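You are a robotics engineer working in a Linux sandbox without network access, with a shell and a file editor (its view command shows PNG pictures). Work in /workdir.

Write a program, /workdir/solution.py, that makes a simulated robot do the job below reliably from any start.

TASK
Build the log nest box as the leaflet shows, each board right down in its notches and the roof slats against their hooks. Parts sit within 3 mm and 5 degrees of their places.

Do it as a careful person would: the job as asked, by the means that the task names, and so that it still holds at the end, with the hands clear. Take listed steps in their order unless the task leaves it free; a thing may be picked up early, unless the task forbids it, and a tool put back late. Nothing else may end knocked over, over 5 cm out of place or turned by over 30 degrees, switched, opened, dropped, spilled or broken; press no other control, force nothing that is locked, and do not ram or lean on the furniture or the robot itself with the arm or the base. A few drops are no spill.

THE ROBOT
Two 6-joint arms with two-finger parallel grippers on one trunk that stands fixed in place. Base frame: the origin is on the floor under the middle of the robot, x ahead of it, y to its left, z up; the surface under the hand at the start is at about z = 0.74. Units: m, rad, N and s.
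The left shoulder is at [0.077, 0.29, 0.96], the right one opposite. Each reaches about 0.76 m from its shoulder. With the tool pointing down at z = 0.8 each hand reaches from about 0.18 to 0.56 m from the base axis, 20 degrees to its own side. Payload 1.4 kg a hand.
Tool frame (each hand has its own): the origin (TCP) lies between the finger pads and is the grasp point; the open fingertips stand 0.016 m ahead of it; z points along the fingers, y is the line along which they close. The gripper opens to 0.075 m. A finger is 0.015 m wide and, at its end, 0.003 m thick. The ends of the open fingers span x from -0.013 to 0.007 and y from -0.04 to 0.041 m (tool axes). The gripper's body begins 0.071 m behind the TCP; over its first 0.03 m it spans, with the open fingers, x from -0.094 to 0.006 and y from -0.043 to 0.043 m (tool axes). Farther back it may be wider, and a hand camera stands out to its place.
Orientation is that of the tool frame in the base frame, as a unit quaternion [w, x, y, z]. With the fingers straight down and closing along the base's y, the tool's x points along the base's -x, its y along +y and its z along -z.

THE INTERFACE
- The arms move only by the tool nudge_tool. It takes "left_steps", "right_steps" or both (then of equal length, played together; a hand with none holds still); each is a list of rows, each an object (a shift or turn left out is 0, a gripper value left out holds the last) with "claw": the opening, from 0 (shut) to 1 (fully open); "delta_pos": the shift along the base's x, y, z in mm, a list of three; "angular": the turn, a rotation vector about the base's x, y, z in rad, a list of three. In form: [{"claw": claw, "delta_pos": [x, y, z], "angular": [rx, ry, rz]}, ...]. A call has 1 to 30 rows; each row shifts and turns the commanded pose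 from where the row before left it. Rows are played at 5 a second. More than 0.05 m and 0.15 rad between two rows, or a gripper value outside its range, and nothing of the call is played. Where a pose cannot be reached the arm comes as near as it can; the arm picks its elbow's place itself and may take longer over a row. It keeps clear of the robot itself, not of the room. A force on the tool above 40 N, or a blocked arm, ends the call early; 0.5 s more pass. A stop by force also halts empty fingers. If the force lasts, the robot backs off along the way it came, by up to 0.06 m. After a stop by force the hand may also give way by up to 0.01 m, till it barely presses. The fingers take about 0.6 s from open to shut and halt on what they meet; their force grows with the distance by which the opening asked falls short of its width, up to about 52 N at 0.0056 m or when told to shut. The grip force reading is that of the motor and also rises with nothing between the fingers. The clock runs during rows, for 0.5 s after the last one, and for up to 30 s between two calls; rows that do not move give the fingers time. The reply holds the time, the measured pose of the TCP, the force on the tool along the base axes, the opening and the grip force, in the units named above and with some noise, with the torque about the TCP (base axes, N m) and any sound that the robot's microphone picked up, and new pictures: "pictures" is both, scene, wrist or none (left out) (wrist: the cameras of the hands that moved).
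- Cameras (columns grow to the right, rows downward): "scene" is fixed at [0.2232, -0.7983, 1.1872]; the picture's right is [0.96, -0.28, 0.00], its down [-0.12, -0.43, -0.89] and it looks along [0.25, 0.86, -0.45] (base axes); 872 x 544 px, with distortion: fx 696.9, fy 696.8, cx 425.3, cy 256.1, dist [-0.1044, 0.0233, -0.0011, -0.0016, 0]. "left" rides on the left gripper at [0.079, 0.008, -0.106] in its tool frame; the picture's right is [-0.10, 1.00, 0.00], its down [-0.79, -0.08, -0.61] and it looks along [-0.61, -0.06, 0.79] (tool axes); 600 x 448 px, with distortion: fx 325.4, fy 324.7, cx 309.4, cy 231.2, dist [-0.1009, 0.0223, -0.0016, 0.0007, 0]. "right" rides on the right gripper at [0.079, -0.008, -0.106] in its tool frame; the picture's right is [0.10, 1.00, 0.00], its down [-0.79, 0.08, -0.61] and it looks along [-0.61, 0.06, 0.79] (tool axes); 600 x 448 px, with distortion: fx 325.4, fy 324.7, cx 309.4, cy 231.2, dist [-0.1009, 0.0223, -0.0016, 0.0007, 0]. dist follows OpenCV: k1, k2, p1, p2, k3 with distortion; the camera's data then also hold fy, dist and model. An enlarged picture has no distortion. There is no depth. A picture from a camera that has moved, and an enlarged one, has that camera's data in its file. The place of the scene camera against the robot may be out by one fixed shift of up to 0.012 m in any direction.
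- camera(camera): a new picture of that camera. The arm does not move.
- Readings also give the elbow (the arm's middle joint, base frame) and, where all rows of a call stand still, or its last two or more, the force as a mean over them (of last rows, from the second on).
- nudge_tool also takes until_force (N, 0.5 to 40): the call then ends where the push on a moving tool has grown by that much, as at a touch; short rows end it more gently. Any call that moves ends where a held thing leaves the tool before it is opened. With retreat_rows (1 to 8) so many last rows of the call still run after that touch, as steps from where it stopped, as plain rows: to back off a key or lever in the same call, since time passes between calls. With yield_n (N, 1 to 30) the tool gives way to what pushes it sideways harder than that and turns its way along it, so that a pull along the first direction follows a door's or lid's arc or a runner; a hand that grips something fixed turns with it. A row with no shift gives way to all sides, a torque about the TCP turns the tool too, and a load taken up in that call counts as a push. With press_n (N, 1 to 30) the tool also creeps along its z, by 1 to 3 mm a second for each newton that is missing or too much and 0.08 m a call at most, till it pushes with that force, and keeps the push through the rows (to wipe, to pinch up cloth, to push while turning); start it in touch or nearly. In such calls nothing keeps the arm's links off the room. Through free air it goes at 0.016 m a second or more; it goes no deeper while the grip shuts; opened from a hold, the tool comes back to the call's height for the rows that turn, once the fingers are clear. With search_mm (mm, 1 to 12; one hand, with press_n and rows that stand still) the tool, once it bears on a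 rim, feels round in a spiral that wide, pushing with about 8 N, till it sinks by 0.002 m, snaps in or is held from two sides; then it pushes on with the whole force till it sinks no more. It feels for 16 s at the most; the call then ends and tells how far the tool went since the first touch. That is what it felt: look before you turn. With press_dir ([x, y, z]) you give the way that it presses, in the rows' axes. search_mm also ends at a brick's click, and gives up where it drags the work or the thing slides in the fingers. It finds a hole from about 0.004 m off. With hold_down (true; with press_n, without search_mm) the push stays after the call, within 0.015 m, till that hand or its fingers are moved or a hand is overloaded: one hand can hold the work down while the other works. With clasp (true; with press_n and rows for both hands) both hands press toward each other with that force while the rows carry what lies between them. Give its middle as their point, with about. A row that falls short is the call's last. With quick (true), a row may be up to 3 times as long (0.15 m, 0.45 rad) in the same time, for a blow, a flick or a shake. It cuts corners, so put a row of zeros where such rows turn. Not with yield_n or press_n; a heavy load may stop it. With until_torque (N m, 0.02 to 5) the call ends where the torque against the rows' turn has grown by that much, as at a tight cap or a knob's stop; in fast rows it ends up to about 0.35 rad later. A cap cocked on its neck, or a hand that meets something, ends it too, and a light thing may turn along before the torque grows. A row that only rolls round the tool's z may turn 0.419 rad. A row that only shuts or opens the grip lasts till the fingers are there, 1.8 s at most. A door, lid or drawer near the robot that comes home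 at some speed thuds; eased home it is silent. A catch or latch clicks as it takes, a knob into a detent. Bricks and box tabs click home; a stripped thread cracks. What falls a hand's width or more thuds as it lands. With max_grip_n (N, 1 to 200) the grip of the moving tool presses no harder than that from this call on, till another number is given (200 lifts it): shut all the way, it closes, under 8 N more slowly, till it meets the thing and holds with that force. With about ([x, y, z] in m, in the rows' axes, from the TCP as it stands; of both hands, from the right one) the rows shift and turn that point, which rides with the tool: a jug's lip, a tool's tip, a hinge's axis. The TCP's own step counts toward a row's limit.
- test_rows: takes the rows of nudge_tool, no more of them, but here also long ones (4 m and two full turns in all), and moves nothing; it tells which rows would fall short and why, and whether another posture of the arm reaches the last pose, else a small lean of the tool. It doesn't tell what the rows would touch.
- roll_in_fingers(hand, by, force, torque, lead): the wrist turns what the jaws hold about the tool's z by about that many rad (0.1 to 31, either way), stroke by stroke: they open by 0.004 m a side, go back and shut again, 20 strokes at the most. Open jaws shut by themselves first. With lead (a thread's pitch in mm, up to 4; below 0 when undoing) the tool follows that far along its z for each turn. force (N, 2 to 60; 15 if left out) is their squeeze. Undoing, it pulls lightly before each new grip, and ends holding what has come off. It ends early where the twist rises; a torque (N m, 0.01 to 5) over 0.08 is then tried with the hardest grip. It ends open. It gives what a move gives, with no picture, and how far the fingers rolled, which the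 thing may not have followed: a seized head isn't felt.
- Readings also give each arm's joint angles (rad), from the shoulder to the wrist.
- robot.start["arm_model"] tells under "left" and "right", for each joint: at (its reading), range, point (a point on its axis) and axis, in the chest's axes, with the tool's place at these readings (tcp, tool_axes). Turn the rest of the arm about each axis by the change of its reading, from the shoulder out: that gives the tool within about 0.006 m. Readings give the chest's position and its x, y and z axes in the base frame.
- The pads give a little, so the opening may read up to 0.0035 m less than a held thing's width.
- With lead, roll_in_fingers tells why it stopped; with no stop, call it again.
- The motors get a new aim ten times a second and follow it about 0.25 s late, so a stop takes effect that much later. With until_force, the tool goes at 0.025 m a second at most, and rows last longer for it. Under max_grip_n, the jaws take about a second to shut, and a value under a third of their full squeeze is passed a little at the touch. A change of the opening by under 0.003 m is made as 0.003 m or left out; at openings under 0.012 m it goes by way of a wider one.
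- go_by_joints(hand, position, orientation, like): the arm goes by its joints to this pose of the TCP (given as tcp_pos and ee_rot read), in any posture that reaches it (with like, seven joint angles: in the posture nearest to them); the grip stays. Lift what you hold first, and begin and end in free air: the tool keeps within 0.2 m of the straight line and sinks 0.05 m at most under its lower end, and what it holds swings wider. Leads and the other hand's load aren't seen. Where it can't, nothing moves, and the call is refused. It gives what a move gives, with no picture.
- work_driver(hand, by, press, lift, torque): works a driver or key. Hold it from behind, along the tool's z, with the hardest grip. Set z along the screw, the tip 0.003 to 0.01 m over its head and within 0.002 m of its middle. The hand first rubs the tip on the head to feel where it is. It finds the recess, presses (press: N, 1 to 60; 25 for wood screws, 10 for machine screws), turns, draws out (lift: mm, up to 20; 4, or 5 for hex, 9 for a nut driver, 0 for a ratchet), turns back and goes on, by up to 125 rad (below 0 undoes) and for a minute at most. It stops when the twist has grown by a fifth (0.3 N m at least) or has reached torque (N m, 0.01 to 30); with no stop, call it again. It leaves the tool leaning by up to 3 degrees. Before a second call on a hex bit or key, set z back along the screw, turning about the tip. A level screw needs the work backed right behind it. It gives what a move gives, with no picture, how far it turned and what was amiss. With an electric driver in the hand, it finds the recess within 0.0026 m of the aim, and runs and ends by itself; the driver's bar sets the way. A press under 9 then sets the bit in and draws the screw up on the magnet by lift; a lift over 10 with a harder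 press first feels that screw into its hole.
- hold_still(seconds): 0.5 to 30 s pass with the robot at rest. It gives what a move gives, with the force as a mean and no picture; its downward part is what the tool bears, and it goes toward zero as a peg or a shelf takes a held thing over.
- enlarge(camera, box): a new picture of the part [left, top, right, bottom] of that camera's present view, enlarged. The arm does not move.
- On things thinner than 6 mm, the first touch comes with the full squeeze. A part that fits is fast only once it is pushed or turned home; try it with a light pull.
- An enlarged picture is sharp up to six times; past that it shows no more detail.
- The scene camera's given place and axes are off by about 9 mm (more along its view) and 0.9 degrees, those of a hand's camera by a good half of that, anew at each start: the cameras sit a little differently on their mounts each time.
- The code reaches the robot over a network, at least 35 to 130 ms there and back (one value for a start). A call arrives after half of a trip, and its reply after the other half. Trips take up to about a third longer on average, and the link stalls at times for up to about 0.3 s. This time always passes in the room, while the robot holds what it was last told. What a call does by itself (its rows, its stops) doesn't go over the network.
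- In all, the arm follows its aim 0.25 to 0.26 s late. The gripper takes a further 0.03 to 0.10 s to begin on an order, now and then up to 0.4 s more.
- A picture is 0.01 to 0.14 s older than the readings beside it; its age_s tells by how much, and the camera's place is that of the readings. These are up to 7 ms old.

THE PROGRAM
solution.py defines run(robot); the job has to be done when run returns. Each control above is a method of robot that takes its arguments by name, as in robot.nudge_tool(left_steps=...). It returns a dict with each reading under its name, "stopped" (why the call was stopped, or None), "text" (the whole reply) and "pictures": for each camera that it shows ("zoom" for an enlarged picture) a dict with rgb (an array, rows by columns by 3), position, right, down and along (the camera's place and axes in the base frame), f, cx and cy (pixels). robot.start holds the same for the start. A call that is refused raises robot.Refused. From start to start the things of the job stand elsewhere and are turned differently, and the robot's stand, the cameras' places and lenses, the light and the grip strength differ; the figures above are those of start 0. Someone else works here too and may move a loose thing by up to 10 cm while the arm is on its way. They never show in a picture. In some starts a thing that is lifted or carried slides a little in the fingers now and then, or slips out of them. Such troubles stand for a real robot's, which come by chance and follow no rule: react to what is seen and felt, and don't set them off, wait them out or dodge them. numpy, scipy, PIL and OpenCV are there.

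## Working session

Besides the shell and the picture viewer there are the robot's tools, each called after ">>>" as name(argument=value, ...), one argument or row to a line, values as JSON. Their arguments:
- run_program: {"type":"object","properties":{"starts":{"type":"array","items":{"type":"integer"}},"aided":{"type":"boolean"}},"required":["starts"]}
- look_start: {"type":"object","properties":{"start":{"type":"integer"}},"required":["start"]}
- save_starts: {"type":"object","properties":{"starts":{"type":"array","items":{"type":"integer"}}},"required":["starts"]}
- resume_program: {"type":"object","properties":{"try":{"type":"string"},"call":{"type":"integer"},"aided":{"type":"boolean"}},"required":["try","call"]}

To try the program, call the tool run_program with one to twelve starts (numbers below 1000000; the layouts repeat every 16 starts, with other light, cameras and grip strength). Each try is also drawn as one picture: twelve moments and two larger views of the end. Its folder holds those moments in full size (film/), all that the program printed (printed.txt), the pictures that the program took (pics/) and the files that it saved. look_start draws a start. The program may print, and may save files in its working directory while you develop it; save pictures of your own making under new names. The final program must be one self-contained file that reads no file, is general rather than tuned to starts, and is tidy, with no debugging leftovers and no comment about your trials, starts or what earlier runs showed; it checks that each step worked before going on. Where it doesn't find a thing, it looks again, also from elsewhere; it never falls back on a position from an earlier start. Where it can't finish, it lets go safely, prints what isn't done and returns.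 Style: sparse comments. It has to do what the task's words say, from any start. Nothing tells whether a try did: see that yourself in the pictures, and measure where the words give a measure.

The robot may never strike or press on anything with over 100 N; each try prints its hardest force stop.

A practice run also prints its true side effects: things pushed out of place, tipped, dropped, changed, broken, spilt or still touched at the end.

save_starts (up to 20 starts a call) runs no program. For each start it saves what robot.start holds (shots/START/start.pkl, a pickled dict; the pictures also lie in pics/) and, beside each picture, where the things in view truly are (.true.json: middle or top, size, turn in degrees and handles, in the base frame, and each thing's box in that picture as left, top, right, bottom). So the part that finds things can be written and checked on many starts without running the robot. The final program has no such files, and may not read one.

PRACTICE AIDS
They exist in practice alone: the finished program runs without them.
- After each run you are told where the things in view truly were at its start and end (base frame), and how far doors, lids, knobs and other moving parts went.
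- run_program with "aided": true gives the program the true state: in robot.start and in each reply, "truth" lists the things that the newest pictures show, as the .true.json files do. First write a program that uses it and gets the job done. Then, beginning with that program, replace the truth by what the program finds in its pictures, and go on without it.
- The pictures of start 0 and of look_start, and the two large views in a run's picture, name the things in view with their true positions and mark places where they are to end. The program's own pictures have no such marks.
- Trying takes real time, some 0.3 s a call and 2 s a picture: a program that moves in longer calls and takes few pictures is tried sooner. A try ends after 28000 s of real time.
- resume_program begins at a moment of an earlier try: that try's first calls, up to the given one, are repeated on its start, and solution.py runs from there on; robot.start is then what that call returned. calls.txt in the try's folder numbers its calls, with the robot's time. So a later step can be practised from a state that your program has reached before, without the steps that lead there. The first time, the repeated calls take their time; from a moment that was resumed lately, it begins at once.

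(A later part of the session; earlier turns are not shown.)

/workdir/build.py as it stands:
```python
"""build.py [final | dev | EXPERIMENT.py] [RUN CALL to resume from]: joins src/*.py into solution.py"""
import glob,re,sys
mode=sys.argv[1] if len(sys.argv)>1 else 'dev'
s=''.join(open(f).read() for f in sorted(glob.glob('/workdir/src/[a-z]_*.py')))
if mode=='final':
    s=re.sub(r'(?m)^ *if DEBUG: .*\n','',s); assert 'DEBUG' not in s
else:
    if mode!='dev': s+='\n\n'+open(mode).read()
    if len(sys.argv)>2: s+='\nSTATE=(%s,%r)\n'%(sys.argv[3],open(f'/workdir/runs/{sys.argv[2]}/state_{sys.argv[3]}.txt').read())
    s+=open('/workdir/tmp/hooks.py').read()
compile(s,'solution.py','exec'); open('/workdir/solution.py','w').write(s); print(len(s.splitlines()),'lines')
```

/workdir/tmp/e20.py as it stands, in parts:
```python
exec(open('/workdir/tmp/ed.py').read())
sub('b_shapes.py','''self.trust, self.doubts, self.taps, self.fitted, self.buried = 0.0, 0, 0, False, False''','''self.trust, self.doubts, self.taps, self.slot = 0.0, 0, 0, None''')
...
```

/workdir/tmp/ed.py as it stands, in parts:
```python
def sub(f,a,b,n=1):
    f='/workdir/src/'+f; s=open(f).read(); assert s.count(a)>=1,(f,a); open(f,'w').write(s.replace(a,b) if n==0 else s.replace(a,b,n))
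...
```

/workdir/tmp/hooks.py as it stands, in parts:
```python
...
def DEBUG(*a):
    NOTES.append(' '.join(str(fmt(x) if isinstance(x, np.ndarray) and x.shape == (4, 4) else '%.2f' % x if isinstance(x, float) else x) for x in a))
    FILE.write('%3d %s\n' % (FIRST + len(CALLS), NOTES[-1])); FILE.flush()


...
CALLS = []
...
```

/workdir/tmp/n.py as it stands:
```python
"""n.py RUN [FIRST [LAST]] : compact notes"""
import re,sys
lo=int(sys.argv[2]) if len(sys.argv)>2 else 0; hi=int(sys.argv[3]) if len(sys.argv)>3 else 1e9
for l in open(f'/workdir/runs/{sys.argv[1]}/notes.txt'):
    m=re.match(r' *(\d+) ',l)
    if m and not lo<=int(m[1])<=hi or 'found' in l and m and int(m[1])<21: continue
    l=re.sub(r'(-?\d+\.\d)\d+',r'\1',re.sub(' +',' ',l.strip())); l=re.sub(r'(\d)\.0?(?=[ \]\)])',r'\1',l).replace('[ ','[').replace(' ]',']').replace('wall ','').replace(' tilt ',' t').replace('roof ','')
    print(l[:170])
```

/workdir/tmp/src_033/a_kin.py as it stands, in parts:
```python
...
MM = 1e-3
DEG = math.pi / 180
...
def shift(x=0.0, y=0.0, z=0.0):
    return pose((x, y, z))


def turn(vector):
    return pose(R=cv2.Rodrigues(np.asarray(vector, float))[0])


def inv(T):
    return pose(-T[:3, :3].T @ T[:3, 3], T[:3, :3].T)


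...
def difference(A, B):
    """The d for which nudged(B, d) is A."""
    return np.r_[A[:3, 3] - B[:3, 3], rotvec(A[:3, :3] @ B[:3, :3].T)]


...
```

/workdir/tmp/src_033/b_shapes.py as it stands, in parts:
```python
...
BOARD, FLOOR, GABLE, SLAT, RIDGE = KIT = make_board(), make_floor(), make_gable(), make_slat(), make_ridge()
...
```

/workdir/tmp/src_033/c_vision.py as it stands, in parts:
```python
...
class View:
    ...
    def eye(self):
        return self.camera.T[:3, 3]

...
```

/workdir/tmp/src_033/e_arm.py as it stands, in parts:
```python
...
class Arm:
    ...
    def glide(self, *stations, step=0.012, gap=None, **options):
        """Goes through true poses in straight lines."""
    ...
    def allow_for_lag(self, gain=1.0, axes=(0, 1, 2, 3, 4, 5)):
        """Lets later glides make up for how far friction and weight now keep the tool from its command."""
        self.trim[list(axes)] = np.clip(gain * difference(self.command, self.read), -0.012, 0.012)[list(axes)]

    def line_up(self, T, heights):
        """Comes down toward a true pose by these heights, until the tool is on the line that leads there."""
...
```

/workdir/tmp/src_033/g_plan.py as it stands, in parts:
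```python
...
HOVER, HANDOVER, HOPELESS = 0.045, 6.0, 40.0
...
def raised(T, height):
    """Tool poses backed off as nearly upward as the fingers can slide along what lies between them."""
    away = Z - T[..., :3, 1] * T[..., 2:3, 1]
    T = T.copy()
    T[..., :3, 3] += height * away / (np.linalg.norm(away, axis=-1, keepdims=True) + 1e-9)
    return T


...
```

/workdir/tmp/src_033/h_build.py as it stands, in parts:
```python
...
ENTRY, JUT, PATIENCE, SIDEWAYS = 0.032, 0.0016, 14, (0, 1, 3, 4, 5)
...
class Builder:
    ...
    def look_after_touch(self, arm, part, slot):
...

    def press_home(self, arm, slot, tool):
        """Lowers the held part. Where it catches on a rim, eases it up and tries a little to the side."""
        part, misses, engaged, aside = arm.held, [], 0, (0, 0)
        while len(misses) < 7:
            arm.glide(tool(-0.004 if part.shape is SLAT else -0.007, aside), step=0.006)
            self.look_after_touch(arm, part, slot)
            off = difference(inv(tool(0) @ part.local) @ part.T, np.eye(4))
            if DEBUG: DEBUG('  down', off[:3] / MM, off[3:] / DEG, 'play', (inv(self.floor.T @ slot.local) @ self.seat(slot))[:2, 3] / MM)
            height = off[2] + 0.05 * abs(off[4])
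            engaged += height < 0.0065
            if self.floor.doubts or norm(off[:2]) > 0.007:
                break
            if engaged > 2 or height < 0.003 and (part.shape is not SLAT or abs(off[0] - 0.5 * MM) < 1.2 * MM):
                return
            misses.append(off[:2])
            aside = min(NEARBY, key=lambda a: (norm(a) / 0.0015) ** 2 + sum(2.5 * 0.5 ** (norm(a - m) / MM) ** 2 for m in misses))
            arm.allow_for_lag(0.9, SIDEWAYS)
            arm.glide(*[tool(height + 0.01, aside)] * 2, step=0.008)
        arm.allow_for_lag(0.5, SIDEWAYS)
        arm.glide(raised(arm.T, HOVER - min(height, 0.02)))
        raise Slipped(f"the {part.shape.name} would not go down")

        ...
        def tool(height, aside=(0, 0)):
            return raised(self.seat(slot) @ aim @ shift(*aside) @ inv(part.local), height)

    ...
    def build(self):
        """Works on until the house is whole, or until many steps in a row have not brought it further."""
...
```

```bash
cd /workdir && cat src/f_bench.py
```

```text
# ---------------------------------------------------------------- finding and following the parts

ON_MAT, ANYHOW = scatter((30, 30, 0.3), (0.25, 0.25, 15)), scatter((30, 30, 8), (6, 6, 15))

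CELL, CORNER, SPAN = 0.005, np.array([0.1, -0.45]), (120, 180)
CELLS = np.c_[CORNER + CELL * (np.indices(SPAN).reshape(2, -1).T + 0.5), np.full(np.prod(SPAN), MAT)]


def sliding(part):
    held = isinstance(part.parent, Arm)
    return scatter((28, 0.3, 0.3), 0.3, part.local) + (scatter((3, 0, 3), (0, 3, 0)) if held else scatter((1, 1, 0), (0, 0, 1)))


class Bench:
    """The parts that have been seen, kept up to date from the hands' cameras."""

    def __init__(self, robot):
        self.belief = Belief()
        self.arms = [Arm(robot, side, self.belief) for side in ("left", "right")]
        self.votes, self.site, self.last_lost = np.zeros(len(CELLS)), np.eye(4), None

    @property
    def parts(self):
        return [t for t in self.belief.sizes if isinstance(t, Body) and t.shape in KIT]

    def other(self, arm):
        return self.arms[arm is self.arms[0]]

    def surroundings(self, view):
        return self.parts + [self.other(view.camera.parent).hand]

    def attach(self, part, parent, local, covariance):
        """From now on the part rides on this parent, or on nothing."""
        self.belief.drop(part)
        part.parent, part.local = parent, local
        self.belief.add(part, covariance)
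        self.belief.refresh()

    def family(self, body):
        return [body] + [p for p in self.parts if p.parent is body]

    def buried(self, part):
        return bool(part.slot) and any(p.slot and min(p.slot.stage, 6) > part.slot.stage for p in self.parts)

    def fit(self, view, bodies, others):
        """Fits camera and bodies to the picture without yet believing it; returns their covariance."""
        means, covariance, _ = self.belief.prior([view.camera] + bodies)
        return solve(view, bodies, others, means, covariance)

    def align(self, view, bodies, others, move_camera):
        """A coarse search, for when the bodies may show many pixels from where they are expected."""
        edges = Edges(view, bodies, others)
        if not len(edges.owner):
            return
        lead = bodies[np.bincount(edges.owner, edges.weight).argmax()]
        covariance = self.belief.between(lead, view.camera)
        reach = np.sqrt(np.trace(covariance[:3, :3]) + 0.003 * np.trace(covariance[3:, 3:]))
        if reach * view.f / norm(lead.T[:3, 3] - view.eye) > 4:
            motion = likeliest_motion(edges, lead.T, covariance)
            riding = [p for p in self.parts if p.parent is view.camera.parent]
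            for thing in [view.camera] + riding if move_camera else bodies:
                thing.T = (inv(motion) if move_camera else motion) @ thing.T

    def see_fingers(self, view):
        """Finds where the camera really sits on its hand."""
        hand, arm = view.hand, view.camera.parent
        fingers, view.hand = self.belief.add(Body(hand, arm.T, arm), scatter(0.3, 0.1)), None
        self.align(view, [fingers], [], True)
        covariance = self.fit(view, [fingers], [])
        if Edges(view, [fingers]).agreement()[0] > 0.5:
            self.belief.absorb([view.camera, fingers], covariance)
        self.belief.drop(fingers)
        self.belief.refresh()
        view.hand = hand

    def follow(self, view):
        """Fits the known parts to a picture. Returns those it confirms and those it contradicts."""
        parts, others, doubted = self.parts, self.surroundings(view), []
        due = Edges(view, parts, others).tally()[0] if parts else []
        seen = [p for p, d in zip(parts, due) if d > 4]
        while seen:
            self.belief.refresh()
            fixed = [p for p in seen if not isinstance(p.parent, Arm)]
            for group in [fixed] + [[p] for p in seen if p not in fixed or p.parent and self.belief.spread(p) > 0.003]:
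                if group:
                    self.align(view, group, others, group is fixed)
            covariance = self.fit(view, seen, others)
            leads = [p.parent if self.buried(p) else p for p in seen]
            due, shown = np.array(Edges(view, seen, others).tally()) @ [[a is b for a in leads] for b in leads]
            if DEBUG: VERBOSE and DEBUG('  follow', *['%s %.0f/%.0f' % (p.shape.name[-5:], s, d) for p, d, s in zip(seen, due, shown)])
            poor = [s < 0.35 * d or s < 0.6 * d and purity(view, self.family(p), others) < 0.35 for p, d, s in zip(leads, due, shown)]
            if not any(poor):
                self.belief.absorb([view.camera] + seen, covariance)
                for part, gain in zip(seen, shown - 0.5 * due):
                    part.trust = min(part.trust + gain, 100)
                break
            doubted += [p for p, bad, d in zip(leads, poor, due) if bad and d > 15]
            seen = [p for p, bad in zip(seen, poor) if not bad]
        self.belief.refresh()
        return seen, [p for p in dict.fromkeys(doubted) if not any(q.parent is p and q.slot for q in seen)]

    def relocate(self, view, part, spreads, share, way=0.0):
        """Seeks a part all over some spreads. Takes the best place some way off where over this share of its edges shows."""
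        family, others, before, start = self.family(part), self.surroundings(view), self.belief.P, part.T
        things, trials = [view.camera] + family, []
        for spread in spreads:
            self.belief.P = before.copy()
            self.belief.blur(part, spread)
            self.align(view, family, others, False)
            covariance = self.fit(view, family, others)
            due, shown = np.sum(Edges(view, family, others).tally(), 1)
            if DEBUG: (not way or norm((part.T - start)[:3, 3]) > way and shown > share * due - 3) and DEBUG('  slid' if way else '  refind', part.shape.name, part.T, shown, due, share, (part.T - start)[:3, 3] / MM)
            if shown > share * due + 3 + 3 * (share < 0.6) and norm((part.T - start)[:3, 3]) >= way and purity(view, family, others) > 0.5:
                trials.append((shown - share * due, self.belief.P, [t.T for t in things], covariance))
            self.belief.refresh()
        self.belief.P = before
        if trials:
            _, self.belief.P, poses, covariance = max(trials, key=lambda t: t[0])
            for thing, T in zip(things, poses):
                thing.T = T
            self.belief.absorb(things, covariance)
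        return bool(trials)

    def refind(self, view, part):
        """Seeks a part that does not show where it was thought to be."""
        if isinstance(part.parent, Arm):
            spreads = [scatter((k, 0.5, k), (1, 1.5 * k, 1)) for k in (5, 12)]
        elif part.shape is FLOOR:
            spreads = [scatter((k, k, 0.1), (0.1, 0.1, 2 + k / 6)) for k in (8, 18, 35, 50)]
        else:
            spreads = [scatter(7, 6)]
        return self.relocate(view, part, spreads + [sliding(part)], 0.48 if isinstance(part.parent, Arm) else 0.6)

    def recheck(self, view, part):
        """A part that has slid along its length still shows its long edges, so its ends are tried elsewhere, too."""
        due, shown = np.sum(Edges(view, [part], self.surroundings(view)).tally(), 1)
        share = shown / (due + 1e-9)
        least = max(share + 0.08, 0.5) if isinstance(part.parent, Arm) else max(share + 0.03, 0.6)
        if part.shape is not FLOOR and (due > 60 or not part.parent):
            self.relocate(view, part, [sliding(part)], least, 0.005)

    def rate(self, view, body, others):
        """How far the picture speaks for a fitted body; nothing if it speaks against it."""
        edges = Edges(view, [body], others)
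        (whole, ends), pure = edges.agreement(), purity(view, [body], others)
        if DEBUG: VERBOSE and DEBUG('  rate', body.shape.name, body.T, whole, ends, pure, edges.weight.sum())
        return (whole * pure - 0.4) * edges.weight.sum() * (whole > 0.6 and ends > 0.42 and pure > 0.7), whole * pure

    def try_out(self, view, shape, T, rest):
        """Fits a guessed part, on the mat if that will do, else at any height. Keeps it if the picture bears it out."""
        flat, trials = level(*T[:2, 3], MAT, heading(T @ inv(rest))) @ rest, []
        rivals = [p for p in self.parts if overlap(Body(shape, T), p)]
        others = [p for p in self.parts if p not in rivals]
        if any(p.shape is shape or p.parent for p in rivals):
            return False
        for covariance, handicap in ((ON_MAT, 1.0), (ANYHOW, 0.85)):
            body = self.belief.add(Body(shape, flat), covariance)
            body.T = T
            self.fit(view, [body], others)
            fitted = self.fit(view, [body], others)
            rating, share = self.rate(view, body, others)
            rivals = [p for p in self.parts if p is not body and overlap(body, p)]
            if rating > sum(p.trust for p in rivals) and not any(p.parent for p in rivals):
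                trials.append((rating * handicap, covariance, body.T, view.camera.T, fitted, rivals))
            self.belief.drop(body)
            self.belief.refresh()
            if not 0.25 < share < 0.8:
                break
        if trials:
            rating, covariance, T, camera, fitted, rivals = max(trials, key=lambda t: t[0])
            body = self.belief.add(Body(shape, flat), covariance)
            body.T, body.trust, view.camera.T = T, rating, camera
            self.belief.absorb([view.camera, body], fitted)
            if DEBUG: DEBUG('found', shape.name, body.T, rating, len(rivals))
            for rival in rivals:
                self.forget(rival)
        return bool(trials)

    def forget(self, part):
        if DEBUG: DEBUG('lost', part.shape.name, part.T)
        self.last_lost = part.T[:3, 3]
        for body in self.family(part):
            self.belief.drop(body)

    def unexplained(self, view, segment):
        """The tones beside a straight edge, unless known parts or the hand account for it."""
        across = np.diff(segment, axis=0)[0, ::-1] * [1, -1]
        pixels = np.linspace(*segment, 7)[1:-1, None] + np.outer((-3, 3), across / norm(across))
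        hit = cast(view.eye, view.rays(pixels.reshape(-1, 2)), self.parts + view.riders)[1].reshape(5, 2) >= 0
        return np.median(view.lookup(pixels), 0)[hit.mean(0) < 0.5] if hit.any(1).mean() < 0.7 else np.zeros((0, 3))

    def guesses(self, view, shapes):
        """Likely poses of parts on the straight edges that no known part explains, best first."""
        found, slides = [], np.arange(-0.066, 0.067, 0.003)
        for segment in view.segments:
            spot = view.ground(view.rays(segment.mean(0)), MAT + 0.02)
            if not (0.1 < spot[0] < 0.75 and abs(spot[1]) < 0.65) or norm(spot - view.eye) > 0.6:
                continue
            tones = self.unexplained(view, segment)
            for shape, rest in [(s, rest) for s in shapes if s.like(tones).any() for rest in s.rests]:
                for T, along in resting_guesses(view, segment, shape, rest, MAT):
                    moves = np.outer(slides, along)[:, None]
                    cover = view.patches[shape][view.halved(apply(T, shape.skin[::3]) + moves)].mean(1)
                    if cover.max() > 0.55:
                        edges = Edges(view, [Body(shape, T)], spacing=9.0)
                        scores = edges.scores(edges.points() + moves) * cover * (edges.weight.sum() > 10)
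                        T = pose(moves[scores.argmax(), 0]) @ T
                        if view.frames(shape, T):
                            found.append((scores.max(), shape, T, rest, segment))
        return sorted(found, key=lambda g: -g[0])

    def discover(self, view, shapes):
        """Adds the parts of these shapes that the picture shows and that are not known yet."""
        camera, failed = view.camera.T, []
        for score, shape, T, rest, segment in self.guesses(view, shapes):
            if score < 0.12 or len(failed) > 12:
                break
            again = any(r is rest and norm(T[:3, 3] - p) < 0.012 for r, p in failed)
            if again or not len(self.unexplained(view, segment)):
                continue
            if not self.try_out(view, shape, T, rest):
                failed.append((rest, T[:3, 3]))
            elif norm(rotvec(view.camera.T @ inv(camera))) > DEG:
                return self.discover(view, shapes)

    def missing(self):
        return [s for s in KIT if sum(p.shape is s and p.trust > 15 for p in self.parts) < s.count]

    def prune(self):
        """Forgets what was barely seen, and the least trusted of a kind that there are too many of."""
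        for shape in KIT:
            ranked = sorted((p for p in self.parts if p.shape is shape), key=lambda p: (not p.parent, -p.trust))
            for rank, part in enumerate(ranked):
                if not part.parent and (rank >= shape.count or part.trust < 15):
                    self.forget(part)

    def chart(self, view):
        """Notes where the picture shows bare mat."""
        pixels, depth = view.project(CELLS)
        shown = np.flatnonzero(view.inside(pixels) & (depth > 0) & (np.linalg.norm(CELLS - view.eye, axis=1) < 0.45))
        shown = shown[cast(view.eye, CELLS[shown] - view.eye, self.surroundings(view) + view.riders)[1] < 0]
        if len(shown):
            patch = view.lookup(pixels[shown][:, None] + 3.0 * (np.indices((3, 3)).reshape(2, -1).T - 1)) @ SHADE
            bare = np.all(np.abs(patch.mean(1)) < [0.9, 0.035, 0.035], 1) & (np.ptp(patch[..., 0], axis=1) < 0.14)
            weight = np.minimum((0.3 / depth[shown]) ** 2, 3)
            self.votes[shown] = self.votes[shown] * 0.85 ** weight + np.where(bare, weight, -weight)

    def bare(self, part, poses):
        """The share of a part's outline that would be over bare mat at each of these poses."""
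        away = part.shape.distance(apply(inv(part.T), CELLS + 0.005 * Z)).reshape(SPAN) + (part.T[2, 2] < math.cos(DEG))
        free = (self.votes.reshape(SPAN) > 0) | (away < 0.002)
        free |= (cv2.morphologyEx(free.astype(np.uint8), cv2.MORPH_CLOSE, np.ones((3, 3))) > 0) & (away < 0.012)
        points = np.kron([[1], [1.06]], part.shape.skin) @ poses[:, :2, :3].transpose(0, 2, 1) + poses[:, None, :2, 3]
        return free[tuple(((points - CORNER) / CELL).astype(int).clip(0, np.subtract(SPAN, 1)).T)].mean(0)

    def inland(self, poses):
        """How far poses are inside the mat's outline."""
        mat = cv2.morphologyEx((self.votes > 0).reshape(SPAN).astype(np.uint8), cv2.MORPH_OPEN, np.ones((2, 2)))
        sides = ConvexHull(CELLS[mat.ravel() >= mat.max(), :2]).equations
        return -(poses[:, :2, 3] @ sides[:, :2].T + sides[:, 2]).max(1)

    def peril(self, poses):
        """A cost for holding a part where it would fall off the table or onto the house."""
        gaps = [np.linalg.norm(poses[:, :2, 3] - p.T[:2, 3], axis=1) for p in self.parts if p.shape is FLOOR]
        return 80 * np.maximum(0.07 - self.inland(poses), 0) + sum(25 * np.maximum(0.19 - gap, 0) for gap in gaps)

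    def watch(self, arm, part):
        """Takes an enlarged picture of one part from afar. Returns whether it shows where the part is."""
        arm.flex(0.1, 0.03)
        view = arm.view(part.T[:3, 3] - 0.01 * Z)
        seen, doubted = self.follow(view)
        if part in seen and isinstance(part.parent, Arm):
            self.recheck(view, part)
        return part in seen or part in doubted and self.refind(view, part)

    def look(self, arm, search=False, fingers=False, focus=None):
        """Takes a picture and brings all up to date. Returns the parts that it confirms."""
        view = arm.view()
        if fingers:
            self.see_fingers(view)
        seen, doubted = self.follow(view)
        for part in sorted(doubted, key=lambda p: bool(p.parent)):
            if part in seen or part not in self.parts:
                continue
            if (part.parent in seen or part.parent not in doubted) and self.refind(view, part):
                seen += self.family(part)
            elif part.parent or len(self.family(part)) > 1:
                part.doubts += 1
            else:
                self.forget(part)
                search = True
        for part in seen:
            part.doubts = 0
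            if part is focus:
                self.recheck(view, part)
        if search:
            self.discover(view, KIT if fingers else self.missing())
        self.chart(view)
        return seen
```

```bash
cd /workdir && cat > tmp/exp40.py <<'EOF'
def state(self, arm, tool, tag):
    part = arm.held
    off = difference(inv(tool(0) @ part.local) @ part.T, np.eye(4))
    r = next(c[2] for c in CALLS[::-1] if c[0] == 'nudge_tool')
    DEBUG('   ', tag, off[:3] / MM, off[3:] / DEG, 'F', np.array(r[arm.side + '_force']) @ part.T[:3, :3])
    return off


def about(tool, part, T):
    return tool @ part.local @ T @ inv(part.local)


plain_press = Builder.press_home


def press_exp(self, arm, slot, tool):
    part = arm.held
    for kind, y in itertools.product(('yaw', 'pitch', 'sweep'), (1.3, -1.3)):
        DEBUG('EXP', kind, y)
        arm.allow_for_lag(0.5, SIDEWAYS)
        arm.glide(raised(arm.T, 0.02), tool(HOVER))
        self.look_after_touch(arm, part, slot)
        arm.glide(tool(ENTRY))
        aside = (0, y * MM)
        for heights in ((28, 26, 24, 22), (19, 17), (14, 12)):
            arm.line_up(tool(0, aside), heights)
        arm.glide(tool(0.004, aside), step=0.006)
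        state(self, arm, tool, 'touch')
        self.look_after_touch(arm, part, slot)
        off = state(self, arm, tool, 'seen')
        for k in range(6):
            if off[2] < 0.006:
                break
            s = (-1) ** k * (1 + k // 2)
            T = {'yaw': turn(Z * (s + np.sign(s)) * DEG), 'pitch': turn(Y * (s + np.sign(s)) * DEG), 'sweep': shift(y=-np.sign(y) * 3 * s * MM)}[kind]
            arm.glide(about(tool(0.002), part, T), step=0.02)
            off = state(self, arm, tool, 'wiggle %d' % s)
        arm.glide(tool(-0.005), step=0.006)
        state(self, arm, tool, 'end')
        self.look_after_touch(arm, part, slot)
        state(self, arm, tool, 'end seen')
    raise SystemExit


Builder.press_home = press_exp


def resumed(builder):
    try:
        builder.build()
    except SystemExit:
        builder.wind_up = lambda: None
EOF
python build.py tmp/exp40.py 033_start59 550
```

```text
2335 lines
```

>>> resume_program(
  try="033_start59",
  call=550,
  aided=true,
)

```text
start 59: the program ran to its end; ended at 962 s after 140 calls; force stops 0; side effects: nest ridge is still touched; picture: runs/034_start59/film.png
truly, at the start (base frame, m): nest box floor middle [0.476, -0.09, 0.767], turned -121.0 degrees; notched wall board middle [0.391, 0.119, 0.77], turned -7.0 degrees; notched wall board middle [0.562, 0.098, 0.77], turned -7.0 degrees; notched wall board middle [0.397, 0.164, 0.77], turned -7.0 degrees; notched wall board middle [0.568, 0.143, 0.77], turned -7.0 degrees; notched wall board middle [0.402, 0.209, 0.77], turned -7.0 degrees; notched wall board middle [0.573, 0.188, 0.77], turned -7.0 degrees; notched wall board middle [0.408, 0.253, 0.77], turned -7.0 degrees; notched wall board middle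 [0.578, 0.233, 0.77], turned -7.0 degrees; notched wall board middle [0.413, 0.298, 0.77], turned -7.0 degrees; notched wall board middle [0.584, 0.277, 0.77], turned -7.0 degrees; entrance gable middle [0.331, -0.397, 0.781], turned -7.0 degrees; plain gable middle [0.498, -0.417, 0.781], turned -7.0 degrees; green roof slat middle [0.35, -0.228, 0.757], turned -97.0 degrees; green roof slat middle [0.519, -0.249, 0.757], turned -97.0 degrees; green roof slat middle [0.341, -0.308, 0.757], turned -97.0 degrees
truly, at the end (base frame, m): nest box floor middle [0.47, -0.044, 0.767], turned -98.0 degrees; notched wall board middle [0.522, -0.051, 0.805], turned 82.0 degrees; notched wall board middle [0.478, 0.007, 0.785], turned -8.0 degrees; notched wall board middle [0.523, -0.05, 0.845], turned 82.0 degrees; notched wall board middle [0.419, -0.037, 0.805], turned -98.0 degrees; notched wall board middle [0.478, 0.008, 0.825], turned -8.0 degrees; notched wall board middle [0.463, -0.096, 0.785], turned -8.0 degrees; notched wall board middle [0.42, -0.037, 0.845], turned -98.0 degrees; notched wall board middle [0.464, -0.095, 0.825], turned -8.0 degrees; notched wall board middle [0.465, -0.095, 0.865], turned -7.0 degrees; notched wall board middle [0.478, 0.008, 0.865], turned -7.0 degrees; entrance gable middle [0.523, -0.051, 0.896], turned 83.0 degrees; plain gable middle [0.42, -0.037, 0.896], turned 83.0 degrees; green roof slat middle [0.463, -0.102, 0.895], turned -97.0 degrees; green roof slat middle [0.48, 0.014, 0.895], turned 83.0 degrees; green roof slat middle [0.468, -0.071, 0.917], turned -97.0 degrees
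calls 140, real 532 s, in calls 508 s
```

```bash
cd /workdir; python tmp/n.py 034_start59 | cut -c1-200 | grep -v "outlook\|watch\|line \|refind" | head -90; python build.py dev
```

```text
550 choose ridge 8 3.0
552 take right ridge (348 -49.2 750.6 | -96.5 t0.2) tool (345.4 -70.7 792.5 | -96.4 t30) moved [-0 0 -0]
555 gap 40.9 [0.8 -0 -0.6] [0.1 -0 -0.1]
559 hover True [-3 0.3 45]
562 entry True [-2.1 0 28.1]
567 EXP yaw 1.3
578 touch [0.6 2 10.9] [0.2 -0 -0.2] F [3.3 3.4 5.4]
580 seen [0.3 2.6 11.8] [0.1 -0 -0] F [3.4 3.3 5.4]
581 wiggle 1 [0.5 3.8 11.9] [1 -0.5 1.3] F [-1.9 -1.5 2.3]
582 wiggle -1 [-0 1.7 11.1] [0.9 0 -1.3] F [-2.5 -2.7 -0.4]
583 wiggle 2 [1 3.4 12.3] [1 -0.7 2.3] F [1.1 2.9 3.3]
584 wiggle -2 [0.6 -0 10.7] [0.9 -0 -2.6] F [-6.2 -6.9 -1.4]
585 wiggle 3 [1.9 0.6 8.9] [1 -0.5 2.3] F [1.5 4 3.4]
586 wiggle -3 [1.3 0.5 8.1] [0.5 -0.1 -2.8] F [-1.3 -3.1 -1.7]
587 end [1 0.4 1.1] [0.3 -0.2 -0.8] F [-0.7 -1.3 0.3]
589 end seen [-0 0.1 1.7] [0.5 -0.1 0.4] F [-0.7 -1.3 0.3]
589 EXP yaw -1.3
600 touch [0.5 -2 11.7] [0.3 -0.1 -0] F [4.3 4.3 3.8]
602 seen [0.4 -2 11.9] [0.1 -0.2 0.1] F [4.3 4.2 3.8]
603 wiggle 1 [0.5 -0.8 11.4] [0.1 -0.4 2.1] F [-4.2 -4 1.5]
604 wiggle -1 [-0.4 -1.7 11.1] [0.2 -0 -1.2] F [-4 -3.1 0.7]
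605 wiggle 2 [0.6 0.8 12.1] [0.5 -0.6 2.5] F [2.1 2.3 4.6]
606 wiggle -2 [0.3 0.1 8.5] [0.3 -0 -1.7] F [-0.2 -0.8 1.3]
607 wiggle 3 [0.3 0 1.6] [-0.1 -0.2 2.7] F [-1.8 -1.2 -1.3]
608 end [0.6 -0.3 1.1] [0.2 -0.2 0.7] F [-0.5 0.9 2.2]
610 end seen [0.6 0 1.5] [0.4 -0.1 -0.4] F [-0.5 0.9 2.1]
610 EXP pitch 1.3
619 touch [0.8 2.1 11.2] [0.5 -0.3 0] F [1.2 3.3 3.3]
621 seen [0.5 2.2 11.8] [0.6 -0.3 0.1] F [1.2 3.3 3.3]
622 wiggle 1 [0.9 1.6 11.4] [0.6 0.6 0] F [-1.9 -1.6 0.1]
623 wiggle -1 [0.3 2.7 13.6] [1.3 -2.2 0.3] F [4.4 4.3 5.4]
624 wiggle 2 [1.4 2.6 12.1] [0.8 1.5 0.3] F [-3.1 -3.1 -0.2]
625 wiggle -2 [0.2 3.6 14.6] [1.3 -3.2 0.2] F [5.2 4.2 4.8]
626 wiggle 3 [1.8 2.8 12.8] [0.6 2.1 0.3] F [-4 -2.5 -0.1]
627 wiggle -3 [1 3.1 14.9] [1.5 -4.1 0.3] F [1.5 2.3 4.8]
628 end [3 3.5 13.3] [0.9 -2.3 0.2] F [-6.5 -5.6 1.1]
630 end seen [0.3 2 13] [1.2 -2.5 0.8] F [-6.5 -5.5 1.2]
630 EXP pitch -1.3
639 touch [0.8 -1 11.4] [0.3 -0.1 0] F [2 1.8 4.1]
641 seen [0.7 -1.3 11.6] [0.1 -0.2 -0] F [2 1.8 4.1]
642 wiggle 1 [1.1 -1.2 11.8] [0.2 1 -0.1] F [-3.2 -2.5 -1.1]
643 wiggle -1 [0.6 -0.8 12.4] [0.5 -1.6 0.2] F [1.6 0.7 4.6]
644 wiggle 2 [0.1 -0.5 8.4] [-0.1 2.3 0.4] F [-5.1 -5 -2.7]
645 wiggle -2 [1.1 -1.1 14] [0.8 -2.7 0.1] F [4.5 6.3 4.6]
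646 wiggle 3 [2.1 0.4 12.8] [0.1 2.7 0.2] F [-6.4 -6 -1.7]
647 wiggle -3 [2.5 0.6 12.7] [1 -3.9 0.2] F [2.9 3.7 4]
648 end [2.7 0.6 9.5] [0.6 -1.6 0.5] F [-5.2 -3.8 1.1]
650 end seen [2.3 0.7 10.6] [0.7 -1.3 0.6] F [-5.2 -3.8 1]
650 EXP sweep 1.3
659 touch [0 2.1 10.5] [0.4 0 0] F [2 2.4 2.9]
661 seen [0.2 2 11.5] [0.5 -0 -0] F [2 2.4 2.9]
662 wiggle 1 [-0 1.9 12] [1 -0.5 0] F [0.9 1.7 2.9]
663 wiggle -1 [-0.1 2.6 11.3] [0.7 -0.3 0] F [-2.8 -2.9 0.6]
664 wiggle 2 [0.9 1.3 12.2] [1.3 -0.8 0.2] F [1.2 3.4 2.7]
665 wiggle -2 [-0.1 2.6 11.3] [0.5 -0.1 0.2] F [-2.8 -3.7 0.3]
666 wiggle 3 [0.7 1.2 12.4] [1.7 -0.9 0.3] F [1.5 4.5 2.9]
667 wiggle -3 [-0.3 3.2 10.9] [-0 -0.1 0] F [-4.7 -6.9 -1.1]
668 end [1 2.5 12.3] [0.9 -1.1 0.1] F [4.3 4.9 6.4]
670 end seen [0.3 3 12.1] [0.9 -0.7 0.3] F [4.3 4.9 6.4]
670 EXP sweep -1.3
679 touch [0.3 -1.1 11.4] [0.4 -0 -0] F [0.7 1.1 3.4]
681 seen [0.5 -1.3 11.7] [0.4 -0.1 -0] F [0.7 1.1 3.4]
682 wiggle 1 [-0.1 -0.8 11.4] [0.4 -0.1 -0] F [-1.4 -1.1 1.3]
683 wiggle -1 [0.5 -1.8 12] [0.7 -0.4 0] F [1.5 2.7 3.7]
684 wiggle 2 [-0.3 -0.7 10.9] [-0 0 0] F [-3.6 -3.5 0]
685 wiggle -2 [0.8 -1.8 12.6] [0.9 -0.9 0.3] F [3.5 6 3.9]
686 wiggle 3 [0 1 7.6] [-0.5 0.1 0] F [-3.7 -5.3 -1.5]
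687 wiggle -3 [-0.3 -2.4 2] [0.4 -0.1 0.3] F [3.3 5.2 0.7]
688 end [0.1 -0.7 1.3] [0.4 -0.1 0.4] F [-2.4 -3.7 -0.1]
690 end seen [0.4 0.4 1.5] [0.7 -0.1 0] F [-2.4 -3.7 -0.1]
2279 lines
```

```bash
cd /workdir && cat > tmp/e1.py <<'EOF'
exec(open('tmp/ed.py').read())
sub('h_build', '''    def press_home(self, arm, slot, tool):
''', '''    def wriggle(self, arm, tool):
        """Lowers the held part lightly and, for as long as it stands on a rim, twists it to and fro."""
        local = arm.held.local
        for angle in (0, 2, -2, 3, -3, 3, -3, 4, -4):
            arm.glide(tool @ local @ turn(Z * angle * DEG) @ inv(local), step=0.02 if angle else 0.006)
            if DEBUG: DEBUG('  wriggle', angle, difference(inv(tool @ local) @ arm.held.T, np.eye(4)) / np.repeat([MM, DEG], 3))
            if (arm.held.T - tool @ local)[2, 3] < 0.006:
                break

    def press_home(self, arm, slot, tool):
''')
sub('h_build', '''            arm.glide(tool(-0.004 if part.shape is SLAT else -0.007, aside), step=0.006)
''', '''            if part.shape is not SLAT:
                self.wriggle(arm, tool(0, aside))
            arm.glide(tool(-0.004 if part.shape is SLAT else -0.007, aside), step=0.006)
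''')
EOF
cat tmp/ed.py; python tmp/e1.py && python build.py dev
```

```text
def sub(f,a,b,n=1):
    f='/workdir/src/'+f; s=open(f).read(); assert s.count(a)>=1,(f,a); open(f,'w').write(s.replace(a,b) if n==0 else s.replace(a,b,n))
def cut(f,a,b,new):
    f='/workdir/src/'+f; s=open(f).read(); i=s.index(a); j=s.index(b,i) if b else len(s); open(f,'w').write(s[:i]+new+s[j:])Traceback (most recent call last):
  File "/workdir/tmp/e1.py", line 2, in <module>
    sub('h_build', '''    def press_home(self, arm, slot, tool):
    ~~~^^^^^^^^^^^^^^^^^^^^^^^^^^^^^^^^^^^^^^^^^^^^^^^^^^^^^^^^^
    ''', '''    def wriggle(self, arm, tool):
    ^^^^^^^^^^^^^^^^^^^^^^^^^^^^^^^^^^^^^^^^^
    ...<8 lines>...
        def press_home(self, arm, slot, tool):
        ^^^^^^^^^^^^^^^^^^^^^^^^^^^^^^^^^^^^^^
    ''')
    ^^^^
  File "<string>", line 2, in sub
FileNotFoundError: [Errno 2] No such file or directory: '/workdir/src/h_build'
```

```bash
cd /workdir && sed -i "s/'h_build'/'h_build.py'/" tmp/e1.py && python tmp/e1.py && python build.py dev
```

```text
2290 lines
```

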